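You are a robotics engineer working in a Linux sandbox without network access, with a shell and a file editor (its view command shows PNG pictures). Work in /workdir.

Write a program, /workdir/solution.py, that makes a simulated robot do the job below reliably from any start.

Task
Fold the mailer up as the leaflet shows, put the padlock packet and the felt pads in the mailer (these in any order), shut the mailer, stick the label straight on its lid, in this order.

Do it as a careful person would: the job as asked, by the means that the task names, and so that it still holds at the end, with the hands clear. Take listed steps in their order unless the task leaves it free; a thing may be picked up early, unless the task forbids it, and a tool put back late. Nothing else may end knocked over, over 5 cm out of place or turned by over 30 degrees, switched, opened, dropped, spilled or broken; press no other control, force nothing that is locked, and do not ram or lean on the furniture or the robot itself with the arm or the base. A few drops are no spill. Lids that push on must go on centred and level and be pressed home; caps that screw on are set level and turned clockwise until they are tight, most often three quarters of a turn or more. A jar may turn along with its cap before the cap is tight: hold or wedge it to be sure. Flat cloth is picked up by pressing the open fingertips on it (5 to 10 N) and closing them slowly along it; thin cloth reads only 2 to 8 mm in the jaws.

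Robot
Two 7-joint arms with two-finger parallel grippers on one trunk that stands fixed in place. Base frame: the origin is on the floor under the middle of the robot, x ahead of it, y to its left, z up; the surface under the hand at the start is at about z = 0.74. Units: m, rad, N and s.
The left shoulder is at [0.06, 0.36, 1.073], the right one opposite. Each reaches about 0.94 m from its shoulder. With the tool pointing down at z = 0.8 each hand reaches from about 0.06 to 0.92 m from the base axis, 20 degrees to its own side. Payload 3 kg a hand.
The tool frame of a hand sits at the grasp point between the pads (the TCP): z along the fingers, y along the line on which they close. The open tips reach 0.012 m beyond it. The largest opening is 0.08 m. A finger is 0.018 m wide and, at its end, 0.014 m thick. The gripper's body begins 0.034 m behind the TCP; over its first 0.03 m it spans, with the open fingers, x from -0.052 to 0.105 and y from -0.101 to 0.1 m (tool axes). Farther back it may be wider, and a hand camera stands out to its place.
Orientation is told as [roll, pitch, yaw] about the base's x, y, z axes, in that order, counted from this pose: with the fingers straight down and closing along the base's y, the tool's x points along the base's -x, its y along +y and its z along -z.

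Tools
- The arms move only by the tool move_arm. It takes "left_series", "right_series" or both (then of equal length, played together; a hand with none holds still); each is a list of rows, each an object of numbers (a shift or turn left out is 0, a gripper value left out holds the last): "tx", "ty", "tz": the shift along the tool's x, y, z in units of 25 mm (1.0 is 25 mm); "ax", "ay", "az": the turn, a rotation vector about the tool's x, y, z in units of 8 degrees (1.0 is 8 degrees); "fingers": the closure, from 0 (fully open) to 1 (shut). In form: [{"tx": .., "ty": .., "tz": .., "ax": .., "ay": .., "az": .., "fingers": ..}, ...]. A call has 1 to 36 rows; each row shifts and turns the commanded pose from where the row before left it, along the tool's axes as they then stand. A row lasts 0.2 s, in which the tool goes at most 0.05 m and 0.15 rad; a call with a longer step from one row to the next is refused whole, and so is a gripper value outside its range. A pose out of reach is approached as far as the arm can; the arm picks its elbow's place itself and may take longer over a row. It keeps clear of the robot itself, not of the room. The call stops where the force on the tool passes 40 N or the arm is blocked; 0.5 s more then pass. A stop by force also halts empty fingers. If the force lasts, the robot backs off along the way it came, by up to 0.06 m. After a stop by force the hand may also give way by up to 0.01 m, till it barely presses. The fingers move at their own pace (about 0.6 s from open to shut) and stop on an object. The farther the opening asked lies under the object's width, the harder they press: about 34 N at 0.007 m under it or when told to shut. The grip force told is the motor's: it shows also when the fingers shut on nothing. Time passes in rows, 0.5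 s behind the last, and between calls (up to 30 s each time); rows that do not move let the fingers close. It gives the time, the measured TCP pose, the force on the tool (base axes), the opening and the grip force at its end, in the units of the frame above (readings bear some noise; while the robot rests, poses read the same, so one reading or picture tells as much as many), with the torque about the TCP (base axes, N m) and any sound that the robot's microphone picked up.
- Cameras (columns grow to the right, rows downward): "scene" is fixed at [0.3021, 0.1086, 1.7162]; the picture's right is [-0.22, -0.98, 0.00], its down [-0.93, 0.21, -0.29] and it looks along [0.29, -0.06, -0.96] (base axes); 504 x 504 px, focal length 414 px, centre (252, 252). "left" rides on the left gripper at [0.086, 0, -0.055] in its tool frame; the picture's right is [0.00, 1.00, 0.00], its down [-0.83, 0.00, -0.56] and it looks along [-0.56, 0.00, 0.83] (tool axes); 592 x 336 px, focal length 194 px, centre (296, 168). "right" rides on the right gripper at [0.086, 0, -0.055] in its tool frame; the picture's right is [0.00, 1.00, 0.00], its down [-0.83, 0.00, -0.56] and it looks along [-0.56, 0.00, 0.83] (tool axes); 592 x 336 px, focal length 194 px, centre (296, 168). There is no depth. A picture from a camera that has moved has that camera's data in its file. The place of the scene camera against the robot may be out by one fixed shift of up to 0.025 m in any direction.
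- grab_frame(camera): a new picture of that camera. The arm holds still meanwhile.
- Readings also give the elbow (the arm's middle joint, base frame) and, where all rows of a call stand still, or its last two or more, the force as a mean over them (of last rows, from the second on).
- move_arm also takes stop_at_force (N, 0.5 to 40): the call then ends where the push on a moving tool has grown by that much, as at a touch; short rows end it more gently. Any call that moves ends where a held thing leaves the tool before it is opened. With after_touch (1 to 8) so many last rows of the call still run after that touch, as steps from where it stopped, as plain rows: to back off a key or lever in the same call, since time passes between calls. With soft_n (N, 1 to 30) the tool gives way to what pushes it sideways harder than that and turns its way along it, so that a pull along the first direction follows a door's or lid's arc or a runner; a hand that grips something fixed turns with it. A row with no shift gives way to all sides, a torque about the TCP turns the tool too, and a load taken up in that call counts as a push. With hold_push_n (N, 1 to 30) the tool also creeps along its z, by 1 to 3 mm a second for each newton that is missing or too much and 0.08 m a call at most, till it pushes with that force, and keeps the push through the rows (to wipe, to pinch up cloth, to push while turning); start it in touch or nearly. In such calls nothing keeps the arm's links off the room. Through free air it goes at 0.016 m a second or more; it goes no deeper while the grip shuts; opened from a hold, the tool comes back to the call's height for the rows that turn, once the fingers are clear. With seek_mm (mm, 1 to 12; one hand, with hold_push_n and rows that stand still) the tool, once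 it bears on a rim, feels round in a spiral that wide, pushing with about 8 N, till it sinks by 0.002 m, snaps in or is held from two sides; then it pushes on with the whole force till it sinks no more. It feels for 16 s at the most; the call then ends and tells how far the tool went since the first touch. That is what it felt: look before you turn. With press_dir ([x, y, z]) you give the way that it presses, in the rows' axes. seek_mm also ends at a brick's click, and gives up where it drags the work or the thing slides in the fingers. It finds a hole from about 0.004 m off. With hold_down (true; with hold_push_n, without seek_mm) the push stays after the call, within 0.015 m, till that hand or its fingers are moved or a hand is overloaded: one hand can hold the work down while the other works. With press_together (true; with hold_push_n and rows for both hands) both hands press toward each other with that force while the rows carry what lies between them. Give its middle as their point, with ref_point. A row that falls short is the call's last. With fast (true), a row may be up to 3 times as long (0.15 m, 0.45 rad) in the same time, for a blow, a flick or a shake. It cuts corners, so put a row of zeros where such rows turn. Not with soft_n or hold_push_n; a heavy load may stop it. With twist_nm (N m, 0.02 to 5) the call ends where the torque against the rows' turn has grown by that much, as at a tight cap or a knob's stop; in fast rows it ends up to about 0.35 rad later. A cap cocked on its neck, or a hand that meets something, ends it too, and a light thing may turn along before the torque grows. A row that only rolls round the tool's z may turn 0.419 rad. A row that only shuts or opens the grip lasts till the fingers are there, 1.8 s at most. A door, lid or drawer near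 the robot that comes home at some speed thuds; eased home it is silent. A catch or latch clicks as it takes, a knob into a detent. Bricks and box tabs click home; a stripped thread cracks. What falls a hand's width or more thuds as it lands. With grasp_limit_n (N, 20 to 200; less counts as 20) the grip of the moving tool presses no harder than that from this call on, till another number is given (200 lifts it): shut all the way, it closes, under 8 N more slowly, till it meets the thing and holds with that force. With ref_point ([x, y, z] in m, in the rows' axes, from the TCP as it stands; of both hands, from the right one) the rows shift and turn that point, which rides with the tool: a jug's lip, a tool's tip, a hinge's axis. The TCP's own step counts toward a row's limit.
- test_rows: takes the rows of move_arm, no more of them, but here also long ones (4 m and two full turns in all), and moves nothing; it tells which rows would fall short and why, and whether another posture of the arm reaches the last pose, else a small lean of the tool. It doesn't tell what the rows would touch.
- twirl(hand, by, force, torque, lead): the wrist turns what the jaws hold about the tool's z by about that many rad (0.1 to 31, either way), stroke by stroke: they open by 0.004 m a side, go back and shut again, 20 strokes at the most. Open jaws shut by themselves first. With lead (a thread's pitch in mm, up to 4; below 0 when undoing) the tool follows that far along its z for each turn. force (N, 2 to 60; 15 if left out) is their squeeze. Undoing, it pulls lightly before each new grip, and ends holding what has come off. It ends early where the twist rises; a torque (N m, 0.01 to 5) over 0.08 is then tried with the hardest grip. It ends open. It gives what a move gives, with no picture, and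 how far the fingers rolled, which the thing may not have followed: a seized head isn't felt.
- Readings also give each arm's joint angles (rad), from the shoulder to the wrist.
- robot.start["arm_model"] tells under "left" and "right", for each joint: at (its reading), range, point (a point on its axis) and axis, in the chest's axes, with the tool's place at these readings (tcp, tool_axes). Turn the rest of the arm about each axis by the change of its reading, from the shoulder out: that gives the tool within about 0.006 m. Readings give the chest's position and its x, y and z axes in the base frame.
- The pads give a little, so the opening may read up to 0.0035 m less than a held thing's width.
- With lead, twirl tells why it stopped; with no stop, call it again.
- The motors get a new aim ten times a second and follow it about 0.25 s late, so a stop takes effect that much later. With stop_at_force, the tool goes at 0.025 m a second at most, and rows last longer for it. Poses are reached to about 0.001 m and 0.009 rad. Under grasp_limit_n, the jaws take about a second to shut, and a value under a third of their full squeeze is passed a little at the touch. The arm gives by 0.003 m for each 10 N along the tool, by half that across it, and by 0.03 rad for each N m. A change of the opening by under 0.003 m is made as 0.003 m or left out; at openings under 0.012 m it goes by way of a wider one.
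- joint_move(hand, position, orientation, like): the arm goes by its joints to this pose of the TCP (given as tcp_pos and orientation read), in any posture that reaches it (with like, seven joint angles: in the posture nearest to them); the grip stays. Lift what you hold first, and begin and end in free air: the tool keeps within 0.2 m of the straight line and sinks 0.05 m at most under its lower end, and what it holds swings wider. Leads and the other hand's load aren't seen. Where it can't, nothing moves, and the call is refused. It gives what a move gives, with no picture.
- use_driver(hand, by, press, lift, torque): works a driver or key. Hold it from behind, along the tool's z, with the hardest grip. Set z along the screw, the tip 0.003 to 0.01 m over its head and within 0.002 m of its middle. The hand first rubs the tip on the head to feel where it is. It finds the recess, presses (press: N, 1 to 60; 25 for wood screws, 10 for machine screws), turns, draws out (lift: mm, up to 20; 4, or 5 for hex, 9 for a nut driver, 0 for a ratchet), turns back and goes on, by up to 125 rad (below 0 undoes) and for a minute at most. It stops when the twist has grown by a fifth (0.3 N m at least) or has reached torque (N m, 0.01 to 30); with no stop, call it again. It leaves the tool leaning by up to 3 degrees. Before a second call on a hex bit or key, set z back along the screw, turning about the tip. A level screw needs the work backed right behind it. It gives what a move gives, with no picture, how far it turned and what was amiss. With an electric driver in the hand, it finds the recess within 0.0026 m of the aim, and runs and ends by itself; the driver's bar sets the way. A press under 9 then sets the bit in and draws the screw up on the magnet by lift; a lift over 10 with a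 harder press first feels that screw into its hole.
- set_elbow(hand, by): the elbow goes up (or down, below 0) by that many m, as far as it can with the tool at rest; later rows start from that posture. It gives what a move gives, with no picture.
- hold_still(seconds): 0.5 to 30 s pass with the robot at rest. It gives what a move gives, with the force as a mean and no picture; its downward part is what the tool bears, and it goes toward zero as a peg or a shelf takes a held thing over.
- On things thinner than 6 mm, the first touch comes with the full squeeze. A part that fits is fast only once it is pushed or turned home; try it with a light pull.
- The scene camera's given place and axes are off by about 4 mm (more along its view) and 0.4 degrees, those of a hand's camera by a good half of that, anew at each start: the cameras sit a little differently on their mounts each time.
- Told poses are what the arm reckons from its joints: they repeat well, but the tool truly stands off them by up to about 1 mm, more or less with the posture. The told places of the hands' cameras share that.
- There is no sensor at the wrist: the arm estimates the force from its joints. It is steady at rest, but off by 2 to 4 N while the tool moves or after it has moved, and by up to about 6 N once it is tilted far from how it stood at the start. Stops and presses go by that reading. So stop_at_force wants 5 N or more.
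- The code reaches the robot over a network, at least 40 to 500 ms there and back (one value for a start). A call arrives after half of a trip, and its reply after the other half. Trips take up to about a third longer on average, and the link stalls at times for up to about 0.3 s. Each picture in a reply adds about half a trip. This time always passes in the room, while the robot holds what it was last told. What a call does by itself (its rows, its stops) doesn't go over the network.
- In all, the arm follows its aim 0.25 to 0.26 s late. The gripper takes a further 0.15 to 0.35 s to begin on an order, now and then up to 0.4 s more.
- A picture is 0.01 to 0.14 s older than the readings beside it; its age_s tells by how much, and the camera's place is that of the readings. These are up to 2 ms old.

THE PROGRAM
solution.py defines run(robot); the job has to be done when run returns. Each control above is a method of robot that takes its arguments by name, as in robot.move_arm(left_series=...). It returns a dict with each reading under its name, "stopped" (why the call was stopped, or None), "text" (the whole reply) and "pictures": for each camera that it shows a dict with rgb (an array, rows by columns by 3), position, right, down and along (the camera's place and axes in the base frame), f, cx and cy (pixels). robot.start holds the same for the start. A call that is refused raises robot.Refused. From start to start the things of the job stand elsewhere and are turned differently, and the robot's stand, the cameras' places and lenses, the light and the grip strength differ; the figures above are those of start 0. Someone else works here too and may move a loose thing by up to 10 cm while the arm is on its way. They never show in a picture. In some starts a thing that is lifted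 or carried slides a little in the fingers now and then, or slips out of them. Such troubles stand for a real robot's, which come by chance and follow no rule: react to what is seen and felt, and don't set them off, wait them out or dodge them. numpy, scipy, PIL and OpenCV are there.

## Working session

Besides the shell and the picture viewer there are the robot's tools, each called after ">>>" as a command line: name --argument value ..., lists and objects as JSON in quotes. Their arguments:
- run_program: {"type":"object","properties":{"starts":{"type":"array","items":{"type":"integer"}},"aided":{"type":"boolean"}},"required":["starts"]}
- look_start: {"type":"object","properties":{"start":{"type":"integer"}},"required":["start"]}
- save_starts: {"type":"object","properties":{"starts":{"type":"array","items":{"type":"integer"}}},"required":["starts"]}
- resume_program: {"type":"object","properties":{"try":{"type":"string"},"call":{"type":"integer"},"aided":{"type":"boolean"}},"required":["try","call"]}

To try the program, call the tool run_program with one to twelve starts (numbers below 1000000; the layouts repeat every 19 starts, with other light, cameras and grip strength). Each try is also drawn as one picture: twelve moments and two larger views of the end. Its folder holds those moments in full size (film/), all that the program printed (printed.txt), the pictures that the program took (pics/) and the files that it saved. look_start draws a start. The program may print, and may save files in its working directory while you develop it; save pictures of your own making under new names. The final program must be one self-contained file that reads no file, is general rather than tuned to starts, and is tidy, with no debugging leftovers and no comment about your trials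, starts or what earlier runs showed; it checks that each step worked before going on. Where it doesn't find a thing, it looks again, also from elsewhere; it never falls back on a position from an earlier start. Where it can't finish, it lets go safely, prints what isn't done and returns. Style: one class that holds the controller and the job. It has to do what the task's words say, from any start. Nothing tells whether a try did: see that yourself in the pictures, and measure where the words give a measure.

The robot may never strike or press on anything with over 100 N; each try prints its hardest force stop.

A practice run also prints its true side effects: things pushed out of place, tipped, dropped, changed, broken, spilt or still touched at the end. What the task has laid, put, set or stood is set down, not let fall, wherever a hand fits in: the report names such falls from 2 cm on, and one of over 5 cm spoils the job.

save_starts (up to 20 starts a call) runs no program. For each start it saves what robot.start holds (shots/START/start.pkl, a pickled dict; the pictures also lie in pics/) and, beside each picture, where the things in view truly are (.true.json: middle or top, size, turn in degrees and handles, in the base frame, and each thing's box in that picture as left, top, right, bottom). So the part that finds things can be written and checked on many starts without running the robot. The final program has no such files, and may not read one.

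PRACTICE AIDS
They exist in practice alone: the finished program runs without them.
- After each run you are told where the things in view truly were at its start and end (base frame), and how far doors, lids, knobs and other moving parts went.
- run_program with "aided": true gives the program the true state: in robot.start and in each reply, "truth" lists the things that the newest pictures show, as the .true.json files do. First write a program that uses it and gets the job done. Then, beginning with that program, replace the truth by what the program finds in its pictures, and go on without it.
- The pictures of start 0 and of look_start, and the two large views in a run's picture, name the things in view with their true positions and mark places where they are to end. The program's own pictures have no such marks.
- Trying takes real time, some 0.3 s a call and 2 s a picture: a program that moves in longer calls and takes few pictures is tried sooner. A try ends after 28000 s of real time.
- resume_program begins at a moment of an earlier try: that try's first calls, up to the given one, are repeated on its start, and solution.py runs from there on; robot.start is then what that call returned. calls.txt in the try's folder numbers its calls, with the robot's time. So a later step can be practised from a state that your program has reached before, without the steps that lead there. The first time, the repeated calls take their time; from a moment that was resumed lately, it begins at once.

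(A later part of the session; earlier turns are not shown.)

>>> run_program --starts '[8,12,0]' --aided true

```text
start 8: the program ran to its end; ended at 246 s after 105 calls; force stops 4, the hardest at 44 N; side effects: none; picture: runs/042_start8/film.png
truly, at the start (base frame, m): mailer middle [0.366, -0.046, 0.741], turned -103.0 degrees; padlock packet middle [0.405, 0.326, 0.765], turned -123.0 degrees; mailer inside top [0.37, -0.047, 0.743], turned -103.0 degrees; felt pads middle [0.485, 0.266, 0.763], turned -132.0 degrees; address label middle [0.494, -0.343, 0.815], turned -94.0 degrees; mailer right lid wing middle [0.516, -0.195, 0.741], turned to 0.0 degrees (shut 90.0, open 0.0); label feeder middle [0.534, -0.346, 0.777], turned -94.0 degrees; mailer right back ear middle [0.425, -0.185, 0.741], turned to 0.0 degrees (shut 90.0, open 0.0); mailer lid middle [0.541, -0.088, 0.741], turned to -0.0 degrees (shut 90.0, open 0.0); order board middle [0.445, 0.296, 0.747], turned -127.0 degrees; mailer back wall middle [0.454, -0.067, 0.741], turned to -0.0 degrees (shut 90.0, open 0.0); mailer right outer wall middle [0.336, -0.173, 0.741], turned to -0.0 degrees (shut 90.0, open 0.0); mailer tuck flap middle [0.624, -0.107, 0.741], turned to -0.0 degrees (shut 90.0, open 0.0); mailer right wall top middle [0.328, -0.206, 0.741], turned to 0.0 degrees (shut 90.0, open 0.0); mailer right inner wall middle [0.32, -0.24, 0.741], turned to 0.0 degrees (shut 90.0, open 0.0); mailer left inner wall middle [0.412, 0.148, 0.741], turned to 0.0 degrees (shut 90.0, open 0.0)
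truly, at the end (base frame, m): mailer middle [0.329, -0.038, 0.741], turned -93.0 degrees; padlock packet middle [0.405, 0.326, 0.765], turned -123.0 degrees; mailer inside top [0.333, -0.038, 0.743], turned -93.0 degrees; felt pads middle [0.485, 0.266, 0.763], turned -132.0 degrees; address label middle [0.494, -0.343, 0.815], turned -94.0 degrees; mailer right lid wing middle [0.431, -0.153, 0.852], turned to 0.2 degrees (shut 90.0, open 0.0); mailer tuck flap middle [0.48, -0.045, 0.924], turned to -1.2 degrees (shut 90.0, open 0.0); mailer left lid wing middle [0.442, 0.067, 0.851], turned to 0.0 degrees (shut 90.0, open 0.0); mailer lid middle [0.436, -0.043, 0.851], turned to -13.0 degrees (shut 90.0, open 0.0); mailer right back ear middle [0.391, -0.162, 0.77], turned to -0.8 degrees (shut 90.0, open 0.0); mailer left inner wall middle [0.339, 0.161, 0.742], turned to 0.0 degrees (shut 90.0, open 0.0); mailer left back ear middle [0.404, 0.08, 0.77], turned to -0.8 degrees (shut 90.0, open 0.0); mailer left wall top middle [0.337, 0.127, 0.742], turned to -0.1 degrees (shut 90.0, open 0.0); mailer left front ear middle [0.271, 0.087, 0.771], turned to -5.8 degrees (shut 90.0, open 0.0); mailer right wall top middle [0.32, -0.202, 0.741], turned to -0.0 degrees (shut 90.0, open 0.0); mailer right front ear middle [0.258, -0.155, 0.771], turned to -5.9 degrees (shut 90.0, open 0.0)
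truly, parts that move: mailer right lid wing turns from 90 (shut) to 0 (open) degrees: 0 at the start, 0 to 0.3 on the way, 0.2 at the end; mailer right back ear turns from 90 (shut) to 0 (open) degrees: 0 at the start, -7.3 to 0.1 on the way, -0.8 at the end; mailer lid turns from 90 (shut) to 0 (open) degrees: -0 at the start, -31.6 to 3.5 on the way, -13 at the end; mailer back wall turns from 90 (shut) to 0 (open) degrees: -0 at the start, -0 to 138.4 on the way, 72.3 at the end; mailer right outer wall turns from 90 (shut) to 0 (open) degrees: -0 at the start, -0 to 1.3 on the way, -0 at the end; mailer tuck flap turns from 90 (shut) to 0 (open) degrees: -0 at the start, -1.3 to 0.2 on the way, -1.2 at the end; mailer right wall top turns from 90 (shut) to 0 (open) degrees: 0 at the start, 0 to 0.1 on the way, -0 at the end; mailer right inner wall turns from 90 (shut) to 0 (open) degrees: 0 at the start, -0.1 to 0 on the way, 0 at the end

start 12: the program ran to its end; ended at 307 s after 126 calls; force stops 0; side effects: order flap is still touched; picture: runs/042_start12/film.png
truly, at the start (base frame, m): mailer middle [0.459, -0.032, 0.741], turned -75.0 degrees; padlock packet middle [0.526, 0.414, 0.765], turned -158.0 degrees; mailer inside top [0.463, -0.031, 0.743], turned -75.0 degrees; felt pads middle [0.557, 0.319, 0.763], turned -167.0 degrees; address label middle [0.538, -0.323, 0.815], turned -119.0 degrees; order board middle [0.541, 0.366, 0.747], turned -162.0 degrees; mailer left inner wall middle [0.406, 0.16, 0.741], turned to 0.0 degrees (shut 90.0, open 0.0); label feeder middle [0.573, -0.342, 0.777], turned -119.0 degrees; mailer left wall top middle [0.415, 0.127, 0.741], turned to 0.0 degrees (shut 90.0, open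 0.0); mailer right inner wall middle [0.512, -0.224, 0.741], turned to 0.0 degrees (shut 90.0, open 0.0); mailer right wall top middle [0.503, -0.191, 0.741], turned to 0.0 degrees (shut 90.0, open 0.0); mailer left back ear middle [0.513, 0.108, 0.741], turned to 0.0 degrees (shut 90.0, open 0.0); mailer left outer wall middle [0.424, 0.093, 0.741], turned to -0.0 degrees (shut 90.0, open 0.0); mailer right back ear middle [0.577, -0.125, 0.741], turned to 0.0 degrees (shut 90.0, open 0.0); mailer right outer wall middle [0.493, -0.157, 0.741], turned to -0.0 degrees (shut 90.0, open 0.0); mailer right lid wing middle [0.662, -0.091, 0.741], turned to 0.0 degrees (shut 90.0, open 0.0)
truly, at the end (base frame, m): mailer middle [0.454, -0.049, 0.742], turned -90.0 degrees; padlock packet middle [0.526, 0.414, 0.765], turned -158.0 degrees; mailer inside top [0.458, -0.049, 0.744], turned -90.0 degrees; felt pads middle [0.557, 0.319, 0.763], turned -167.0 degrees; address label middle [0.538, -0.323, 0.815], turned -119.0 degrees; mailer left inner wall middle [0.454, 0.058, 0.809], turned to 70.4 degrees (shut 90.0, open 0.0); mailer tuck flap middle [0.533, -0.051, 0.946], turned to 6.2 degrees (shut 90.0, open 0.0); mailer left wall top middle [0.454, 0.088, 0.796], turned to 38.8 degrees (shut 90.0, open 0.0); mailer left front ear middle [0.421, 0.047, 0.773], turned to 86.7 degrees (shut 90.0, open 0.0); mailer left lid wing middle [0.522, 0.06, 0.863], turned to 0.0 degrees (shut 90.0, open 0.0); mailer left outer wall middle [0.454, 0.069, 0.768], turned to 51.6 degrees (shut 90.0, open 0.0); mailer left back ear middle [0.486, 0.046, 0.772], turned to 88.2 degrees (shut 90.0, open 0.0); mailer lid middle [0.521, -0.05, 0.862], turned to -11.7 degrees (shut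 90.0, open 0.0); mailer right lid wing middle [0.521, -0.16, 0.862], turned to 0.2 degrees (shut 90.0, open 0.0); mailer front wall middle [0.395, -0.049, 0.773], turned to 89.8 degrees (shut 90.0, open 0.0); mailer back wall middle [0.512, -0.05, 0.774], turned to 91.6 degrees (shut 90.0, open 0.0)
truly, parts that move: mailer left inner wall turns from 90 (shut) to 0 (open) degrees: 0 at the start, 0 to 120.3 on the way, 70.4 at the end; mailer left wall top turns from 90 (shut) to 0 (open) degrees: 0 at the start, 0 to 70 on the way, 38.8 at the end; mailer right inner wall turns from 90 (shut) to 0 (open) degrees: 0 at the start, 0 to 3.2 on the way, 1.3 at the end; mailer right wall top turns from 90 (shut) to 0 (open) degrees: 0 at the start, 0 to 3.7 on the way, 1.3 at the end; mailer left back ear turns from 90 (shut) to 0 (open) degrees: 0 at the start, -8.4 to 149 on the way, 88.2 at the end; mailer left outer wall turns from 90 (shut) to 0 (open) degrees: -0 at the start, -0 to 90.5 on the way, 51.6 at the end; mailer right back ear turns from 90 (shut) to 0 (open) degrees: 0 at the start, -8.4 to 0.1 on the way, -0.6 at the end; mailer right outer wall turns from 90 (shut) to 0 (open) degrees: -0 at the start, -0 to 2.1 on the way, 0.4 at the end

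start 0: the program ran to its end; ended at 583 s after 269 calls; force stops 5, the hardest at 47 N; side effects: none; picture: runs/042_start0/film.png
truly, at the start (base frame, m): mailer middle [0.5, 0.056, 0.741], turned -118.0 degrees; padlock packet middle [0.691, 0.295, 0.765], turned -19.0 degrees; mailer inside top [0.503, 0.054, 0.743], turned -118.0 degrees; felt pads middle [0.729, 0.387, 0.763], turned -28.0 degrees; address label middle [0.631, -0.258, 0.815], turned -68.0 degrees; label feeder middle [0.668, -0.243, 0.777], turned -68.0 degrees; mailer left front ear middle [0.477, 0.205, 0.741], turned to -0.0 degrees (shut 90.0, open 0.0); mailer left inner wall middle [0.593, 0.232, 0.741], turned to 0.0 degrees (shut 90.0, open 0.0); mailer left wall top middle [0.577, 0.202, 0.741], turned to 0.0 degrees (shut 90.0, open 0.0); mailer left outer wall middle [0.56, 0.171, 0.741], turned to -0.0 degrees (shut 90.0, open 0.0); mailer right lid wing middle [0.607, -0.126, 0.741], turned to 0.0 degrees (shut 90.0, open 0.0); mailer front wall middle [0.42, 0.098, 0.741], turned to 0.0 degrees (shut 90.0, open 0.0); mailer right back ear middle [0.522, -0.093, 0.741], turned to 0.0 degrees (shut 90.0, open 0.0); mailer tuck flap middle [0.734, -0.068, 0.741], turned to -0.0 degrees (shut 90.0, open 0.0); order board middle [0.71, 0.341, 0.747], turned -23.0 degrees; mailer lid middle [0.658, -0.028, 0.741], turned to -0.0 degrees (shut 90.0, open 0.0)
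truly, at the end (base frame, m): mailer middle [0.48, -0.005, 0.741], turned -88.0 degrees; felt pads middle [0.48, 0.032, 0.752], turned 1.0 degrees; address label middle [0.631, -0.258, 0.815], turned -68.0 degrees; mailer left lid wing middle [0.482, 0.083, 0.835], turned to 87.4 degrees (shut 90.0, open 0.0); mailer left wall top middle [0.477, 0.09, 0.804], turned to 90.8 degrees (shut 90.0, open 0.0); mailer left outer wall middle [0.477, 0.093, 0.773], turned to 89.6 degrees (shut 90.0, open 0.0); mailer tuck flap middle [0.44, -0.007, 0.888], turned to 63.1 degrees (shut 90.0, open 0.0); mailer lid middle [0.503, -0.005, 0.849], turned to 39.7 degrees (shut 90.0, open 0.0); label feeder middle [0.668, -0.243, 0.777], turned -68.0 degrees; mailer back wall middle [0.539, -0.004, 0.773], turned to 89.4 degrees (shut 90.0, open 0.0); mailer front wall middle [0.421, -0.007, 0.773], turned to 90.7 degrees (shut 90.0, open 0.0); order board middle [0.71, 0.341, 0.747], turned -23.0 degrees; mailer right lid wing middle [0.488, -0.093, 0.835], turned to 88.1 degrees (shut 90.0, open 0.0); mailer right wall top middle [0.483, -0.101, 0.805], turned to 89.6 degrees (shut 90.0, open 0.0); mailer right inner wall middle [0.483, -0.097, 0.774], turned to 89.8 degrees (shut 90.0, open 0.0); mailer right outer wall middle [0.483, -0.104, 0.773], turned to 89.6 degrees (shut 90.0, open 0.0)
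truly, parts that move: mailer left front ear turns from 90 (shut) to 0 (open) degrees: -0 at the start, -58.9 to 151.5 on the way, 89.5 at the end; mailer left inner wall turns from 90 (shut) to 0 (open) degrees: 0 at the start, 0 to 124.2 on the way, 88.6 at the end; mailer left wall top turns from 90 (shut) to 0 (open) degrees: 0 at the start, 0 to 94 on the way, 90.8 at the end; mailer left outer wall turns from 90 (shut) to 0 (open) degrees: -0 at the start, -0 to 90.5 on the way, 89.6 at the end; mailer right lid wing turns from 90 (shut) to 0 (open) degrees: 0 at the start, 0 to 150.9 on the way, 88.1 at the end; mailer front wall turns from 90 (shut) to 0 (open) degrees: 0 at the start, 0 to 156.6 on the way, 90.7 at the end; mailer right back ear turns from 90 (shut) to 0 (open) degrees: 0 at the start, -0.8 to 153.5 on the way, 89.5 at the end; mailer tuck flap turns from 90 (shut) to 0 (open) degrees: -0 at the start, -1.2 to 112.7 on the way, 63.1 at the end
```

```bash
cd /workdir && ./logs 042 260 | awk '/^####/{p=0;print} /== fold_front_wall/{p=1} /EXC/{p=1} p'
```

```text
#### /workdir/runs/042_start0
== fold_front_wall lFE=-28 FW=91 ~LID=-9 BW=66 rFE=-28 box[-1 4 2|-1] t0: call 69, t=150
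   look@580 moved 6 share 0.93 box [-14. 463.  -0.] err [-0.1  0.7 -0.1] BW:66 FW:91 LID:-10 | lFE=-28 ~FW=91 LID=-9 ~BW=66 ~rFE=-28 box[0 -1 2|0] t0
== fold_walls lFE=-28 ~FW=91 LID=-9 ~BW=66 ~rFE=-28 box[0 -1 2|0] t0: call 72, t=153
== pinch_front_wall lFE=-28 FW=90 LID=-9 BW=64 rFE=-28 box[0 -1 2|0] t0: call 75, t=161
== pinch_front_wall lFE=-28 FW=90 ~LID=-9 BW=63 rFE=-28 box[-1 -1 1|0] t0: call 80, t=173
   look@604 moved 2 share 0.92 box [ 28. 460.   0.] err [-0.6  1.   0. ] BW:66 FW:90 LID:-10 | lFE=-28 FW=90 LID=-9 BW=62 rFE=-28 box[1 -1 1|0] t0
== fold_ears lFE=87 FW=90 ~LID=-9 BW=53 lBE=80 rFE=-28 box[1 -1 2|0] t0: call 94, t=214
98 224.5 raise_side_w:750 L[-61 -35 88] F[2 -1 7] {f+/lIW 0, f-/lIW 0} STOP row 17 (left hand): the force on the tool passed its limit at 44 N (t
        lFE=90 lIW=77 lWT=10 lOW=90 FW=90 ~LID=-9 BW=55 ~rIW=2 lBE=91 rFE=-28 box[3 1 2|0] t0
100 226.6 raise_side_w:750 L[-60 -33 86] F[-1 1 5] {f+/lIW 0, f-/lIW 0} STOP row 3 (left hand): the force on the tool passed its limit at 47 N (th
        lFE=91 lIW=76 lWT=14 lOW=90 FW=90 ~LID=-9 BW=55 ~rIW=2 lBE=92 rFE=-28 box[3 1 2|0] t0
102 228.6 raise_side_w:750 L[-59 -33 85] F[-1 -2 8] {f+/lIW 0, f-/lIW 0} STOP row 3 (left hand): the force on the tool passed its limit at 41 N (th
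        lFE=90 lIW=75 lWT=17 lOW=90 FW=89 ~LID=-9 BW=56 ~rIW=2 lBE=92 rFE=-28 box[3 1 1|0] t0
== raise_side_wall lFE=87 lIW=49 lWT=11 lOW=50 FW=90 ~LID=-9 BW=58 ~rIW=2 lBE=80 rFE=-28 box[-0 -1 2|0] t0: call 105, t=234
   look@610 moved 0 share 0.81 box [ 29. 460.   0.] err [0.6 0.9 0.1] BW:59 FW:91 lIW:39 lOW:50 lWT:21 LID:-11 | lFE=87 lIW=49 lWT=11 lOW=50 ~FW=90 ~LID=-9 ~BW=58 lBE=80 rFE=-28 box[-1 -1 1|-0] t0
== pinch_flap ~lFE=87 lIW=49 lWT=11 lOW=50 ~FW=90 TF=22 LID=-4 BW=57 lBE=80 ~rFE=-28 box[1 4 8|1] t6: call 110, t=246
== stand_lid ~lFE=87 lIW=49 lWT=11 lOW=49 FW=90 TF=9 LID=-6 BW=83 lBE=81 ~rFE=-28 box[-1 -10 2|1] t0: call 111, t=250
   look@613 moved 10 share 0.78 box [ 35. 452.   1.] err [ 7.3  2.5 -0.1] BW:90 FW:91 lIW:39 lOW:50 lWT:21 LID:-12 TF:8 | ~lFE=87 lIW=49 lWT=11 lOW=49 FW=90 TF=9 LID=-6 BW=83 lBE=81 ~rFE=-28 box[-7 -2 1|0] t0
117 266.4 roll_inner_w:763 L[-96 -7 35] g11.0/6N {body/lWT 0, body/lIW 1, f+/lOW 0, f+/lWT 0, f-/lFE 2, f-/lIW 0} STOP row 7 (left hand): the force on the tool passed its limit at 41 N (th
        lFE=90 lIW=114 lWT=66 lOW=90 FW=90 TF=10 LID=-7 BW=84 lBE=90 ~rFE=-28 box[-1 -2 2|1] t0
119 269.0 roll_inner_w:763 L[-96 -7 33] e[-2 1 9|1] F[-14 -5 31] g12.2/10N {body/lOW 2, body/lWT 0, body/lIW 1, f+/lOW 0, f+/lWT 0, f-/lIW 0} | heard: click, click
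        lFE=90 lIW=98 lWT=82 lOW=90 FW=90 TF=9 LID=-7 BW=84 lBE=90 ~rFE=-28 box[-1 -2 2|1] t0
== roll_inner_wall -> True lFE=90 lIW=87 lWT=93 lOW=90 FW=90 TF=10 LID=-10 BW=87 lBE=90 ~rFE=-28 box[-8 -1 3|-1] t1: call 121, t=272
   look@596 moved 8 share 0.89 box [ 28. 452.  -0.] err [ 0.9  0.7 -0.3] LID:-14 TF:12 | lFE=90 lIW=87 lWT=93 lOW=90 FW=90 TF=8 LID=-10 ~BW=88 lBE=90 ~rFE=-28 box[-1 -1 1|0] t0
== pinch_front_wall lFE=90 lIW=87 lWT=93 lOW=90 FW=90 ~TF=8 LID=-10 BW=88 lBE=90 rFE=-28 box[-1 -1 2|0] t0: call 131, t=289
   look@604 moved 2 share 0.91 box [-128.  450.    0.] err [1.8 1.  0. ] FW:90 LID:-14 TF:12 | lFE=90 lIW=87 lWT=93 lOW=90 FW=90 ~TF=8 LID=-10 BW=88 lBE=90 rFE=-28 box[-2 -1 2|0] t0
== fold_ears lFE=90 lIW=87 lWT=92 lOW=90 rWG=68 FW=90 ~rBE=88 ~TF=8 ~LID=-10 ~BW=87 lBE=90 rFE=87 box[-2 -1 2|0] t0: call 145, t=333
== raise_side_wall lFE=90 lIW=87 lWT=92 lOW=90 rWG=118 FW=90 ~rBE=90 ~TF=8 ~LID=-10 ~BW=87 rWT=76 rOW=82 rIW=4 lBE=90 rFE=89 box[-2 -2 2|0] t0: call 150, t=348
== roll_inner_wall -> True lFE=90 lIW=87 lWT=92 lOW=90 rWG=101 FW=90 rBE=90 ~TF=8 ~LID=-10 ~BW=87 rWT=90 rOW=90 rIW=90 ~lBE=90 rFE=90 box[-3 -1 2|0] t0: call 157, t=366
== fold_sides lFE=90 lIW=87 lWT=92 lOW=90 ~rWG=88 FW=90 ~rBE=90 TF=8 LID=-12 BW=89 rWT=90 ~rOW=90 ~rIW=90 lBE=90 ~rFE=90 box[-3 -2 1|0] t0: call 162, t=381
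171 395.6 pick_packet:799 L[-295 230 27] F[-2 -4 1] g71.8 STOP row 9 (left hand): the force on the tool changed by as much as was as
== pick_packet -> True ~lFE=90 ~lIW=87 ~lWT=92 ~lOW=90 rWG=88 ~FW=90 rBE=90 TF=8 ~LID=-12 ~BW=89 rWT=90 rOW=90 rIW=90 lBE=90 rFE=90 pad[-295 231 103|-19 t0] fel[-387 269 23|-28 t0] box[-3 -2 1|0] t0: call 173, t=401
   look@812 moved 4 share 0.86 box [ -4. 458.   0.] err [-0.7  0.4  0. ] LID:-13 TF:14 | ~lFE=90 ~lIW=87 lWT=92 ~lOW=90 rWG=88 FW=90 rBE=90 TF=8 LID=-12 BW=89 rWT=90 rOW=90 rIW=90 ~lBE=90 rFE=90 pad[36 -8 104|-0 t0] fel[-383 271 23|-28 t0] box[1 -0 1|-0] t0
== lay_packet -> True ~lFE=90 ~lIW=87 lWT=92 ~lOW=90 rWG=88 FW=90 rBE=90 TF=8 LID=-11 BW=89 rWT=90 rOW=90 rIW=90 ~lBE=90 rFE=90 pad[33 2 14|-0 t0] fel[-383 271 23|-28 t0] box[2 1 1|1] t0: call 183, t=417
190 428.5 pick_packet:799 L[-384 271 26] g68.8 STOP row 9 (left hand): the force on the tool changed by as much as was as
== pick_packet -> True ~lFE=90 ~lIW=87 ~lWT=92 ~lOW=90 rWG=88 ~FW=90 rBE=90 TF=8 LID=-11 ~BW=89 rWT=90 rOW=90 rIW=90 ~lBE=90 rFE=90 pad[33 2 14|-0 t0] fel[-383 271 106|-27 t0] box[2 1 1|1] t0: call 192, t=434
   look@812 moved 3 share 0.85 box [ -2. 459.   1.] err [0.3 0.3 0. ] LID:-13 TF:14 | lFE=90 lIW=87 lWT=92 lOW=90 rWG=88 FW=90 ~rBE=90 TF=8 LID=-11 BW=89 ~rWT=90 ~rOW=90 ~rIW=90 lBE=90 ~rFE=90 pad[31 0 14|-1 t0] fel[-38 -10 106|-1 t0] box[-0 -0 1|-0] t0
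== lay_packet -> True lFE=90 lIW=87 lWT=92 lOW=90 rWG=88 FW=90 ~rBE=90 TF=8 LID=-11 BW=89 ~rWT=90 ~rOW=90 ~rIW=90 lBE=90 ~rFE=90 pad[31 0 14|-1 t0] fel[-35 2 12|-0 t0] box[-0 -0 1|-0] t0: call 202, t=450
== pack lFE=90 lIW=87 lWT=92 lOW=90 rWG=88 FW=90 ~rBE=90 TF=8 LID=-11 BW=89 ~rWT=90 ~rOW=90 ~rIW=90 lBE=90 ~rFE=90 pad[31 0 14|-1 t0] fel[-35 2 12|-0 t0] box[-0 -0 1|-0] t0: call 202, t=450
   look@862 moved 1 share 0.88 box [ -1. 460.   1.] err [ 0.5  1.3 -0.1] LID:-12 TF:11 | ~lFE=90 lIW=87 lWT=92 lOW=90 rWG=88 ~FW=90 rBE=90 TF=8 ~LID=-11 ~BW=89 rWT=90 rOW=90 rIW=90 lBE=90 ~rFE=90 box[-1 -1 1|0] t0
== pinch_flap lFE=90 lIW=87 lWT=92 lOW=90 rWG=88 ~FW=90 ~rBE=90 LID=-13 BW=89 rWT=90 ~rOW=90 ~rIW=90 lBE=90 ~rFE=90 box[-1 -2 1|0] t0: call 211, t=466
== stand_lid lFE=90 lIW=87 lWT=92 lOW=90 rWG=88 ~FW=90 ~rBE=90 TF=8 LID=-26 BW=89 rWT=90 ~rOW=90 ~rIW=90 lBE=90 ~rFE=90 box[0 -0 2|0] t1: call 212, t=468
   look@865 moved 5 share 0.77 box [ -2. 464.  -1.] err [-0.8  4.2 -1.6] LID:-28 TF:8 | lFE=90 lIW=87 lWT=92 lOW=90 rWG=88 ~FW=90 ~rBE=90 TF=8 LID=-26 BW=89 rWT=90 ~rOW=90 ~rIW=90 lBE=90 ~rFE=90 box[1 -4 2|2] t1
== fold_wing ~lFE=90 ~lIW=87 lWT=92 ~lOW=90 rWG=88 ~FW=90 rBE=90 TF=8 LID=-27 BW=89 rWT=90 rOW=90 rIW=90 lBE=90 ~rFE=90 box[1 -4 2|2] t0: call 216, t=482
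== stand_lid ~lFE=90 ~lIW=87 lWT=92 ~lOW=90 rWG=88 ~FW=90 rBE=90 TF=8 LID=-14 BW=89 rWT=90 rOW=90 rIW=90 lBE=90 ~rFE=90 box[1 -0 1|1] t0: call 217, t=484
   look@862 moved 2 share 0.90 box [ -1. 465.  -0.] err [ 0.   1.2 -0.2] LID:-12 rWG:92 TF:9 | ~lFE=90 lIW=87 lWT=92 lOW=90 rWG=88 ~FW=90 rBE=90 TF=8 ~LID=-12 ~BW=89 rWT=90 rOW=90 rIW=90 lBE=90 ~rFE=90 box[0 -1 1|0] t0
== pinch_flap ~lFE=90 ~lIW=87 lWT=92 ~lOW=90 rWG=88 ~FW=90 rBE=90 LID=-12 BW=89 rWT=90 rOW=90 rIW=90 ~lBE=90 rFE=90 box[0 -2 2|0] t0: call 226, t=500
== stand_lid ~lFE=90 ~lIW=87 lWT=92 ~lOW=90 rWG=88 ~FW=90 rBE=90 TF=8 LID=-26 BW=89 rWT=90 rOW=90 rIW=90 ~lBE=90 rFE=90 box[1 -1 2|0] t1: call 227, t=502
   look@865 moved 2 share 0.97 box [  1. 466.   1.] err [0.5 2.2 0.5] LID:-28 rWG:92 TF:8 | ~lFE=90 ~lIW=87 lWT=92 ~lOW=90 rWG=88 ~FW=90 rBE=90 TF=8 LID=-26 BW=89 rWT=90 rOW=90 rIW=90 ~lBE=90 rFE=90 box[-1 -2 2|-1] t1
== fold_wing lFE=90 lIW=87 lWT=92 lOW=90 rWG=88 ~FW=90 ~rBE=90 TF=8 LID=-19 BW=89 rWT=90 ~rOW=90 ~rIW=90 lWG=87 lBE=90 ~rFE=90 box[-1 -13 10|-1] t8: call 231, t=516
   look@872 moved 8 share 0.97 box [  4. 459.   1.] err [3.8 6.1 1. ] lWG:88 LID:-28 rWG:92 TF:8 | ~lFE=90 ~lIW=87 lWT=92 ~lOW=90 rWG=88 ~FW=90 rBE=90 TF=8 LID=-19 BW=89 rWT=90 rOW=90 rIW=90 lWG=87 ~lBE=90 rFE=90 box[-4 -6 10|-1] t8
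== fold_tuck_flap lFE=90 lIW=87 lWT=92 lOW=90 rWG=88 FW=90 ~rBE=90 TF=51 LID=-17 BW=89 ~rWT=90 ~rOW=90 ~rIW=90 lWG=87 lBE=90 ~rFE=90 box[1 -0 1|-0] t0: call 238, t=535
== shut_lid lFE=90 lIW=88 lWT=91 lOW=90 rWG=88 FW=91 ~rBE=90 TF=79 LID=39 ~BW=91 rWT=90 ~rOW=90 ~rIW=90 lWG=87 lBE=90 ~rFE=90 box[3 19 1|2] t0: call 248, t=560
   look@881 moved 22 share 0.97 box [  7. 481.   2.] err [ 1.6  1.3 -0.2]  | ~lFE=90 lIW=89 lWT=91 lOW=90 rWG=88 ~FW=91 rBE=90 TF=63 ~LID=40 ~BW=91 rWT=90 rOW=90 rIW=90 lWG=87 ~lBE=90 rFE=90 box[-2 -1 1|0] t0
== close_mailer ~lFE=90 lIW=89 lWT=91 lOW=90 rWG=88 ~FW=91 rBE=90 TF=63 ~LID=40 ~BW=91 rWT=90 rOW=90 rIW=90 lWG=87 ~lBE=90 rFE=90 box[-2 -1 1|0] t0: call 255, t=568
EXC Trouble('the label cannot be found') [('f', 14), ('stick_label', 971), ('wrap', 82), ('pick_label', 938), ('find_label', 934)]
   (exc) ~lFE=90 ~lIW=89 lWT=91 lOW=90 rWG=88 FW=91 ~rBE=90 TF=63 LID=40 BW=89 rWT=90 rOW=90 rIW=90 lWG=87 ~lBE=90 ~rFE=90 add[256 142 75|20 t0] box[-2 -1 1|0] t0
#### /workdir/runs/042_start12
== fold_front_wall rFE=-29 BW=75 ~LID=-13 FW=91 lFE=-29 box[1 4 1|-1] t0: call 68, t=166
   look@580 moved 4 share 0.78 box [ 35. 409.  -1.] err [-1.6 -0.7 -0.1] BW:77 FW:92 LID:-16 | ~rFE=-29 ~BW=75 LID=-13 ~FW=91 ~lFE=-29 box[2 1 1|0] t0
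== fold_walls ~rFE=-29 ~BW=75 LID=-13 ~FW=91 ~lFE=-29 box[2 1 1|0] t0: call 71, t=170
== pinch_front_wall rFE=-29 BW=74 LID=-13 FW=90 lFE=-29 box[2 2 1|0] t0: call 74, t=178
== pinch_front_wall rFE=-29 BW=73 ~LID=-13 FW=90 lFE=-29 box[2 0 1|0] t0: call 79, t=190
   look@604 moved 0 share 0.78 box [ 50. 450.   0.] err [-1.  0.  0.] BW:77 FW:90 LID:-16 | rFE=-29 BW=72 LID=-13 FW=90 lFE=-29 box[1 0 2|0] t0
== fold_ears lBE=85 rFE=-29 BW=69 ~LID=-13 FW=90 lFE=86 box[1 0 1|0] t0: call 93, t=232
== raise_side_wall lIW=44 lWT=26 ~rIW=3 lBE=86 lOW=49 rFE=-29 BW=68 ~LID=-13 FW=90 lFE=87 box[1 0 1|0] t0: call 98, t=248
   look@610 moved 1 share 0.76 box [ 51. 450.  -0.] err [-0.3 -0.3 -0.1] BW:69 FW:90 lIW:42 lOW:49 lWT:26 LID:-15 | lIW=44 lWT=26 lBE=86 lOW=49 rFE=-29 ~BW=68 ~LID=-13 ~FW=90 ~lFE=87 box[0 0 1|0] t0
== pinch_flap lIW=43 lWT=26 lBE=85 lOW=49 ~rFE=-29 BW=67 LID=-10 ~FW=90 lFE=87 TF=15 box[2 2 5|1] t4: call 103, t=261
== stand_lid lIW=43 lWT=26 lBE=86 ~lOW=49 ~rFE=-29 BW=90 LID=-10 FW=90 ~lFE=87 TF=6 box[0 2 1|0] t0: call 104, t=264
   look@613 moved 52 share 0.67 box [ 42. 485.  19.] err [-9.4 32.9 18.6] BW:90 FW:90 lIW:42 lOW:49 lWT:26 LID:-12 TF:8 | lIW=43 lWT=26 lBE=86 ~lOW=49 ~rFE=-29 BW=90 LID=-10 FW=90 ~lFE=87 TF=6 box[-2 -34 1|-19] t0
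114 288.3 roll_inner_w:763 L[-93 -8 35] e[1 1 11|1] F[-6 -5 32] g15.6/17N {body/lWT 0, body/lIW 1, f+/lFE 1, f+/lOW 0, f+/lWT 0, f-/lIW 0}
        lIW=115 lWT=65 lBE=90 lOW=90 ~rFE=-29 BW=91 LID=-11 FW=90 lFE=90 TF=6 box[-2 -31 1|-19] t0
== roll_inner_wall -> False lIW=70 lWT=39 lBE=88 lOW=52 ~rFE=-29 BW=92 LID=-12 FW=90 lFE=87 TF=6 box[-3 -32 2|-19] t0: call 125, t=307
EXC Trouble('the side wall does not lock') [('f', 8), ('wrap', 82), ('fold_sides', 615)]
   (exc) lIW=70 lWT=39 lBE=88 lOW=52 ~rFE=-29 BW=92 LID=-12 FW=90 lFE=87 TF=6 box[-3 -32 2|-19] t0
#### /workdir/runs/042_start8
== fold_front_wall ~LID=-13 BW=74 rFE=-4 lFE=-4 FW=80 box[1 5 1|-1] t0: call 68, t=158
   look@580 moved 6 share 0.96 box [ 36. 314.  -1.] err [-1.2  0.5 -0.1] BW:75 FW:73 LID:-15 | LID=-13 ~BW=74 ~rFE=-4 lFE=-4 ~FW=80 box[1 -0 1|0] t0
76 178.4 fold_front_w:692 L[-36 -25 42] F[-2 -3 3] {f+/FW 0, f-/FW 0} STOP row 29 (left hand): the force on the tool passed its limit at 42 N (t
        ~LID=-13 BW=73 rFE=-14 lFE=-14 FW=142 box[2 5 1|-1] t0
== fold_front_wall ~LID=-13 BW=73 rFE=-5 lFE=-5 FW=83 box[2 5 2|-1] t0: call 79, t=187
   look@580 moved 5 share 0.97 box [ 37. 319.  -2.] err [-1.   0.  -0.1] BW:74 FW:74 LID:-14 | LID=-13 ~BW=73 rFE=-5 lFE=-5 ~FW=83 box[1 0 2|0] t0
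87 207.6 fold_front_w:692 L[-37 -26 42] F[1 -3 3] {f+/FW 0, f-/FW 0} STOP row 28 (left hand): the force on the tool passed its limit at 43 N (t
        ~LID=-13 BW=73 rFE=-15 lFE=-15 FW=143 box[1 4 1|0] t0
== fold_front_wall ~LID=-13 BW=73 rFE=-6 lFE=-6 FW=84 box[-0 5 2|0] t0: call 90, t=216
   look@580 moved 5 share 0.97 box [ 37. 324.  -2.] err [-0.3 -0.1 -0.2] BW:73 FW:84 LID:-14 | LID=-13 ~BW=73 rFE=-6 lFE=-6 ~FW=84 box[0 0 2|0] t0
98 236.2 fold_front_w:692 L[-37 -25 42] F[-2 -3 3] {f+/FW 0, f-/FW 0} STOP row 28 (left hand): the force on the tool passed its limit at 44 N (t
        ~LID=-13 BW=72 rFE=-16 lFE=-16 FW=143 box[1 4 1|-1] t0
== fold_front_wall ~LID=-13 BW=72 rFE=-6 lFE=-6 FW=85 box[1 5 1|-1] t0: call 101, t=241
   look@580 moved 5 share 0.97 box [ 37. 329.  -3.] err [-1.2  0.   0.2] BW:73 FW:85 LID:-14 | LID=-13 ~BW=72 rFE=-6 lFE=-6 ~FW=85 box[1 0 1|-0] t0
EXC Trouble('the front wall does not stand') [('f', 7), ('wrap', 82), ('fold_walls', 583)]
   (exc) LID=-13 ~BW=72 rFE=-6 lFE=-6 ~FW=85 box[1 0 1|-0] t0
```

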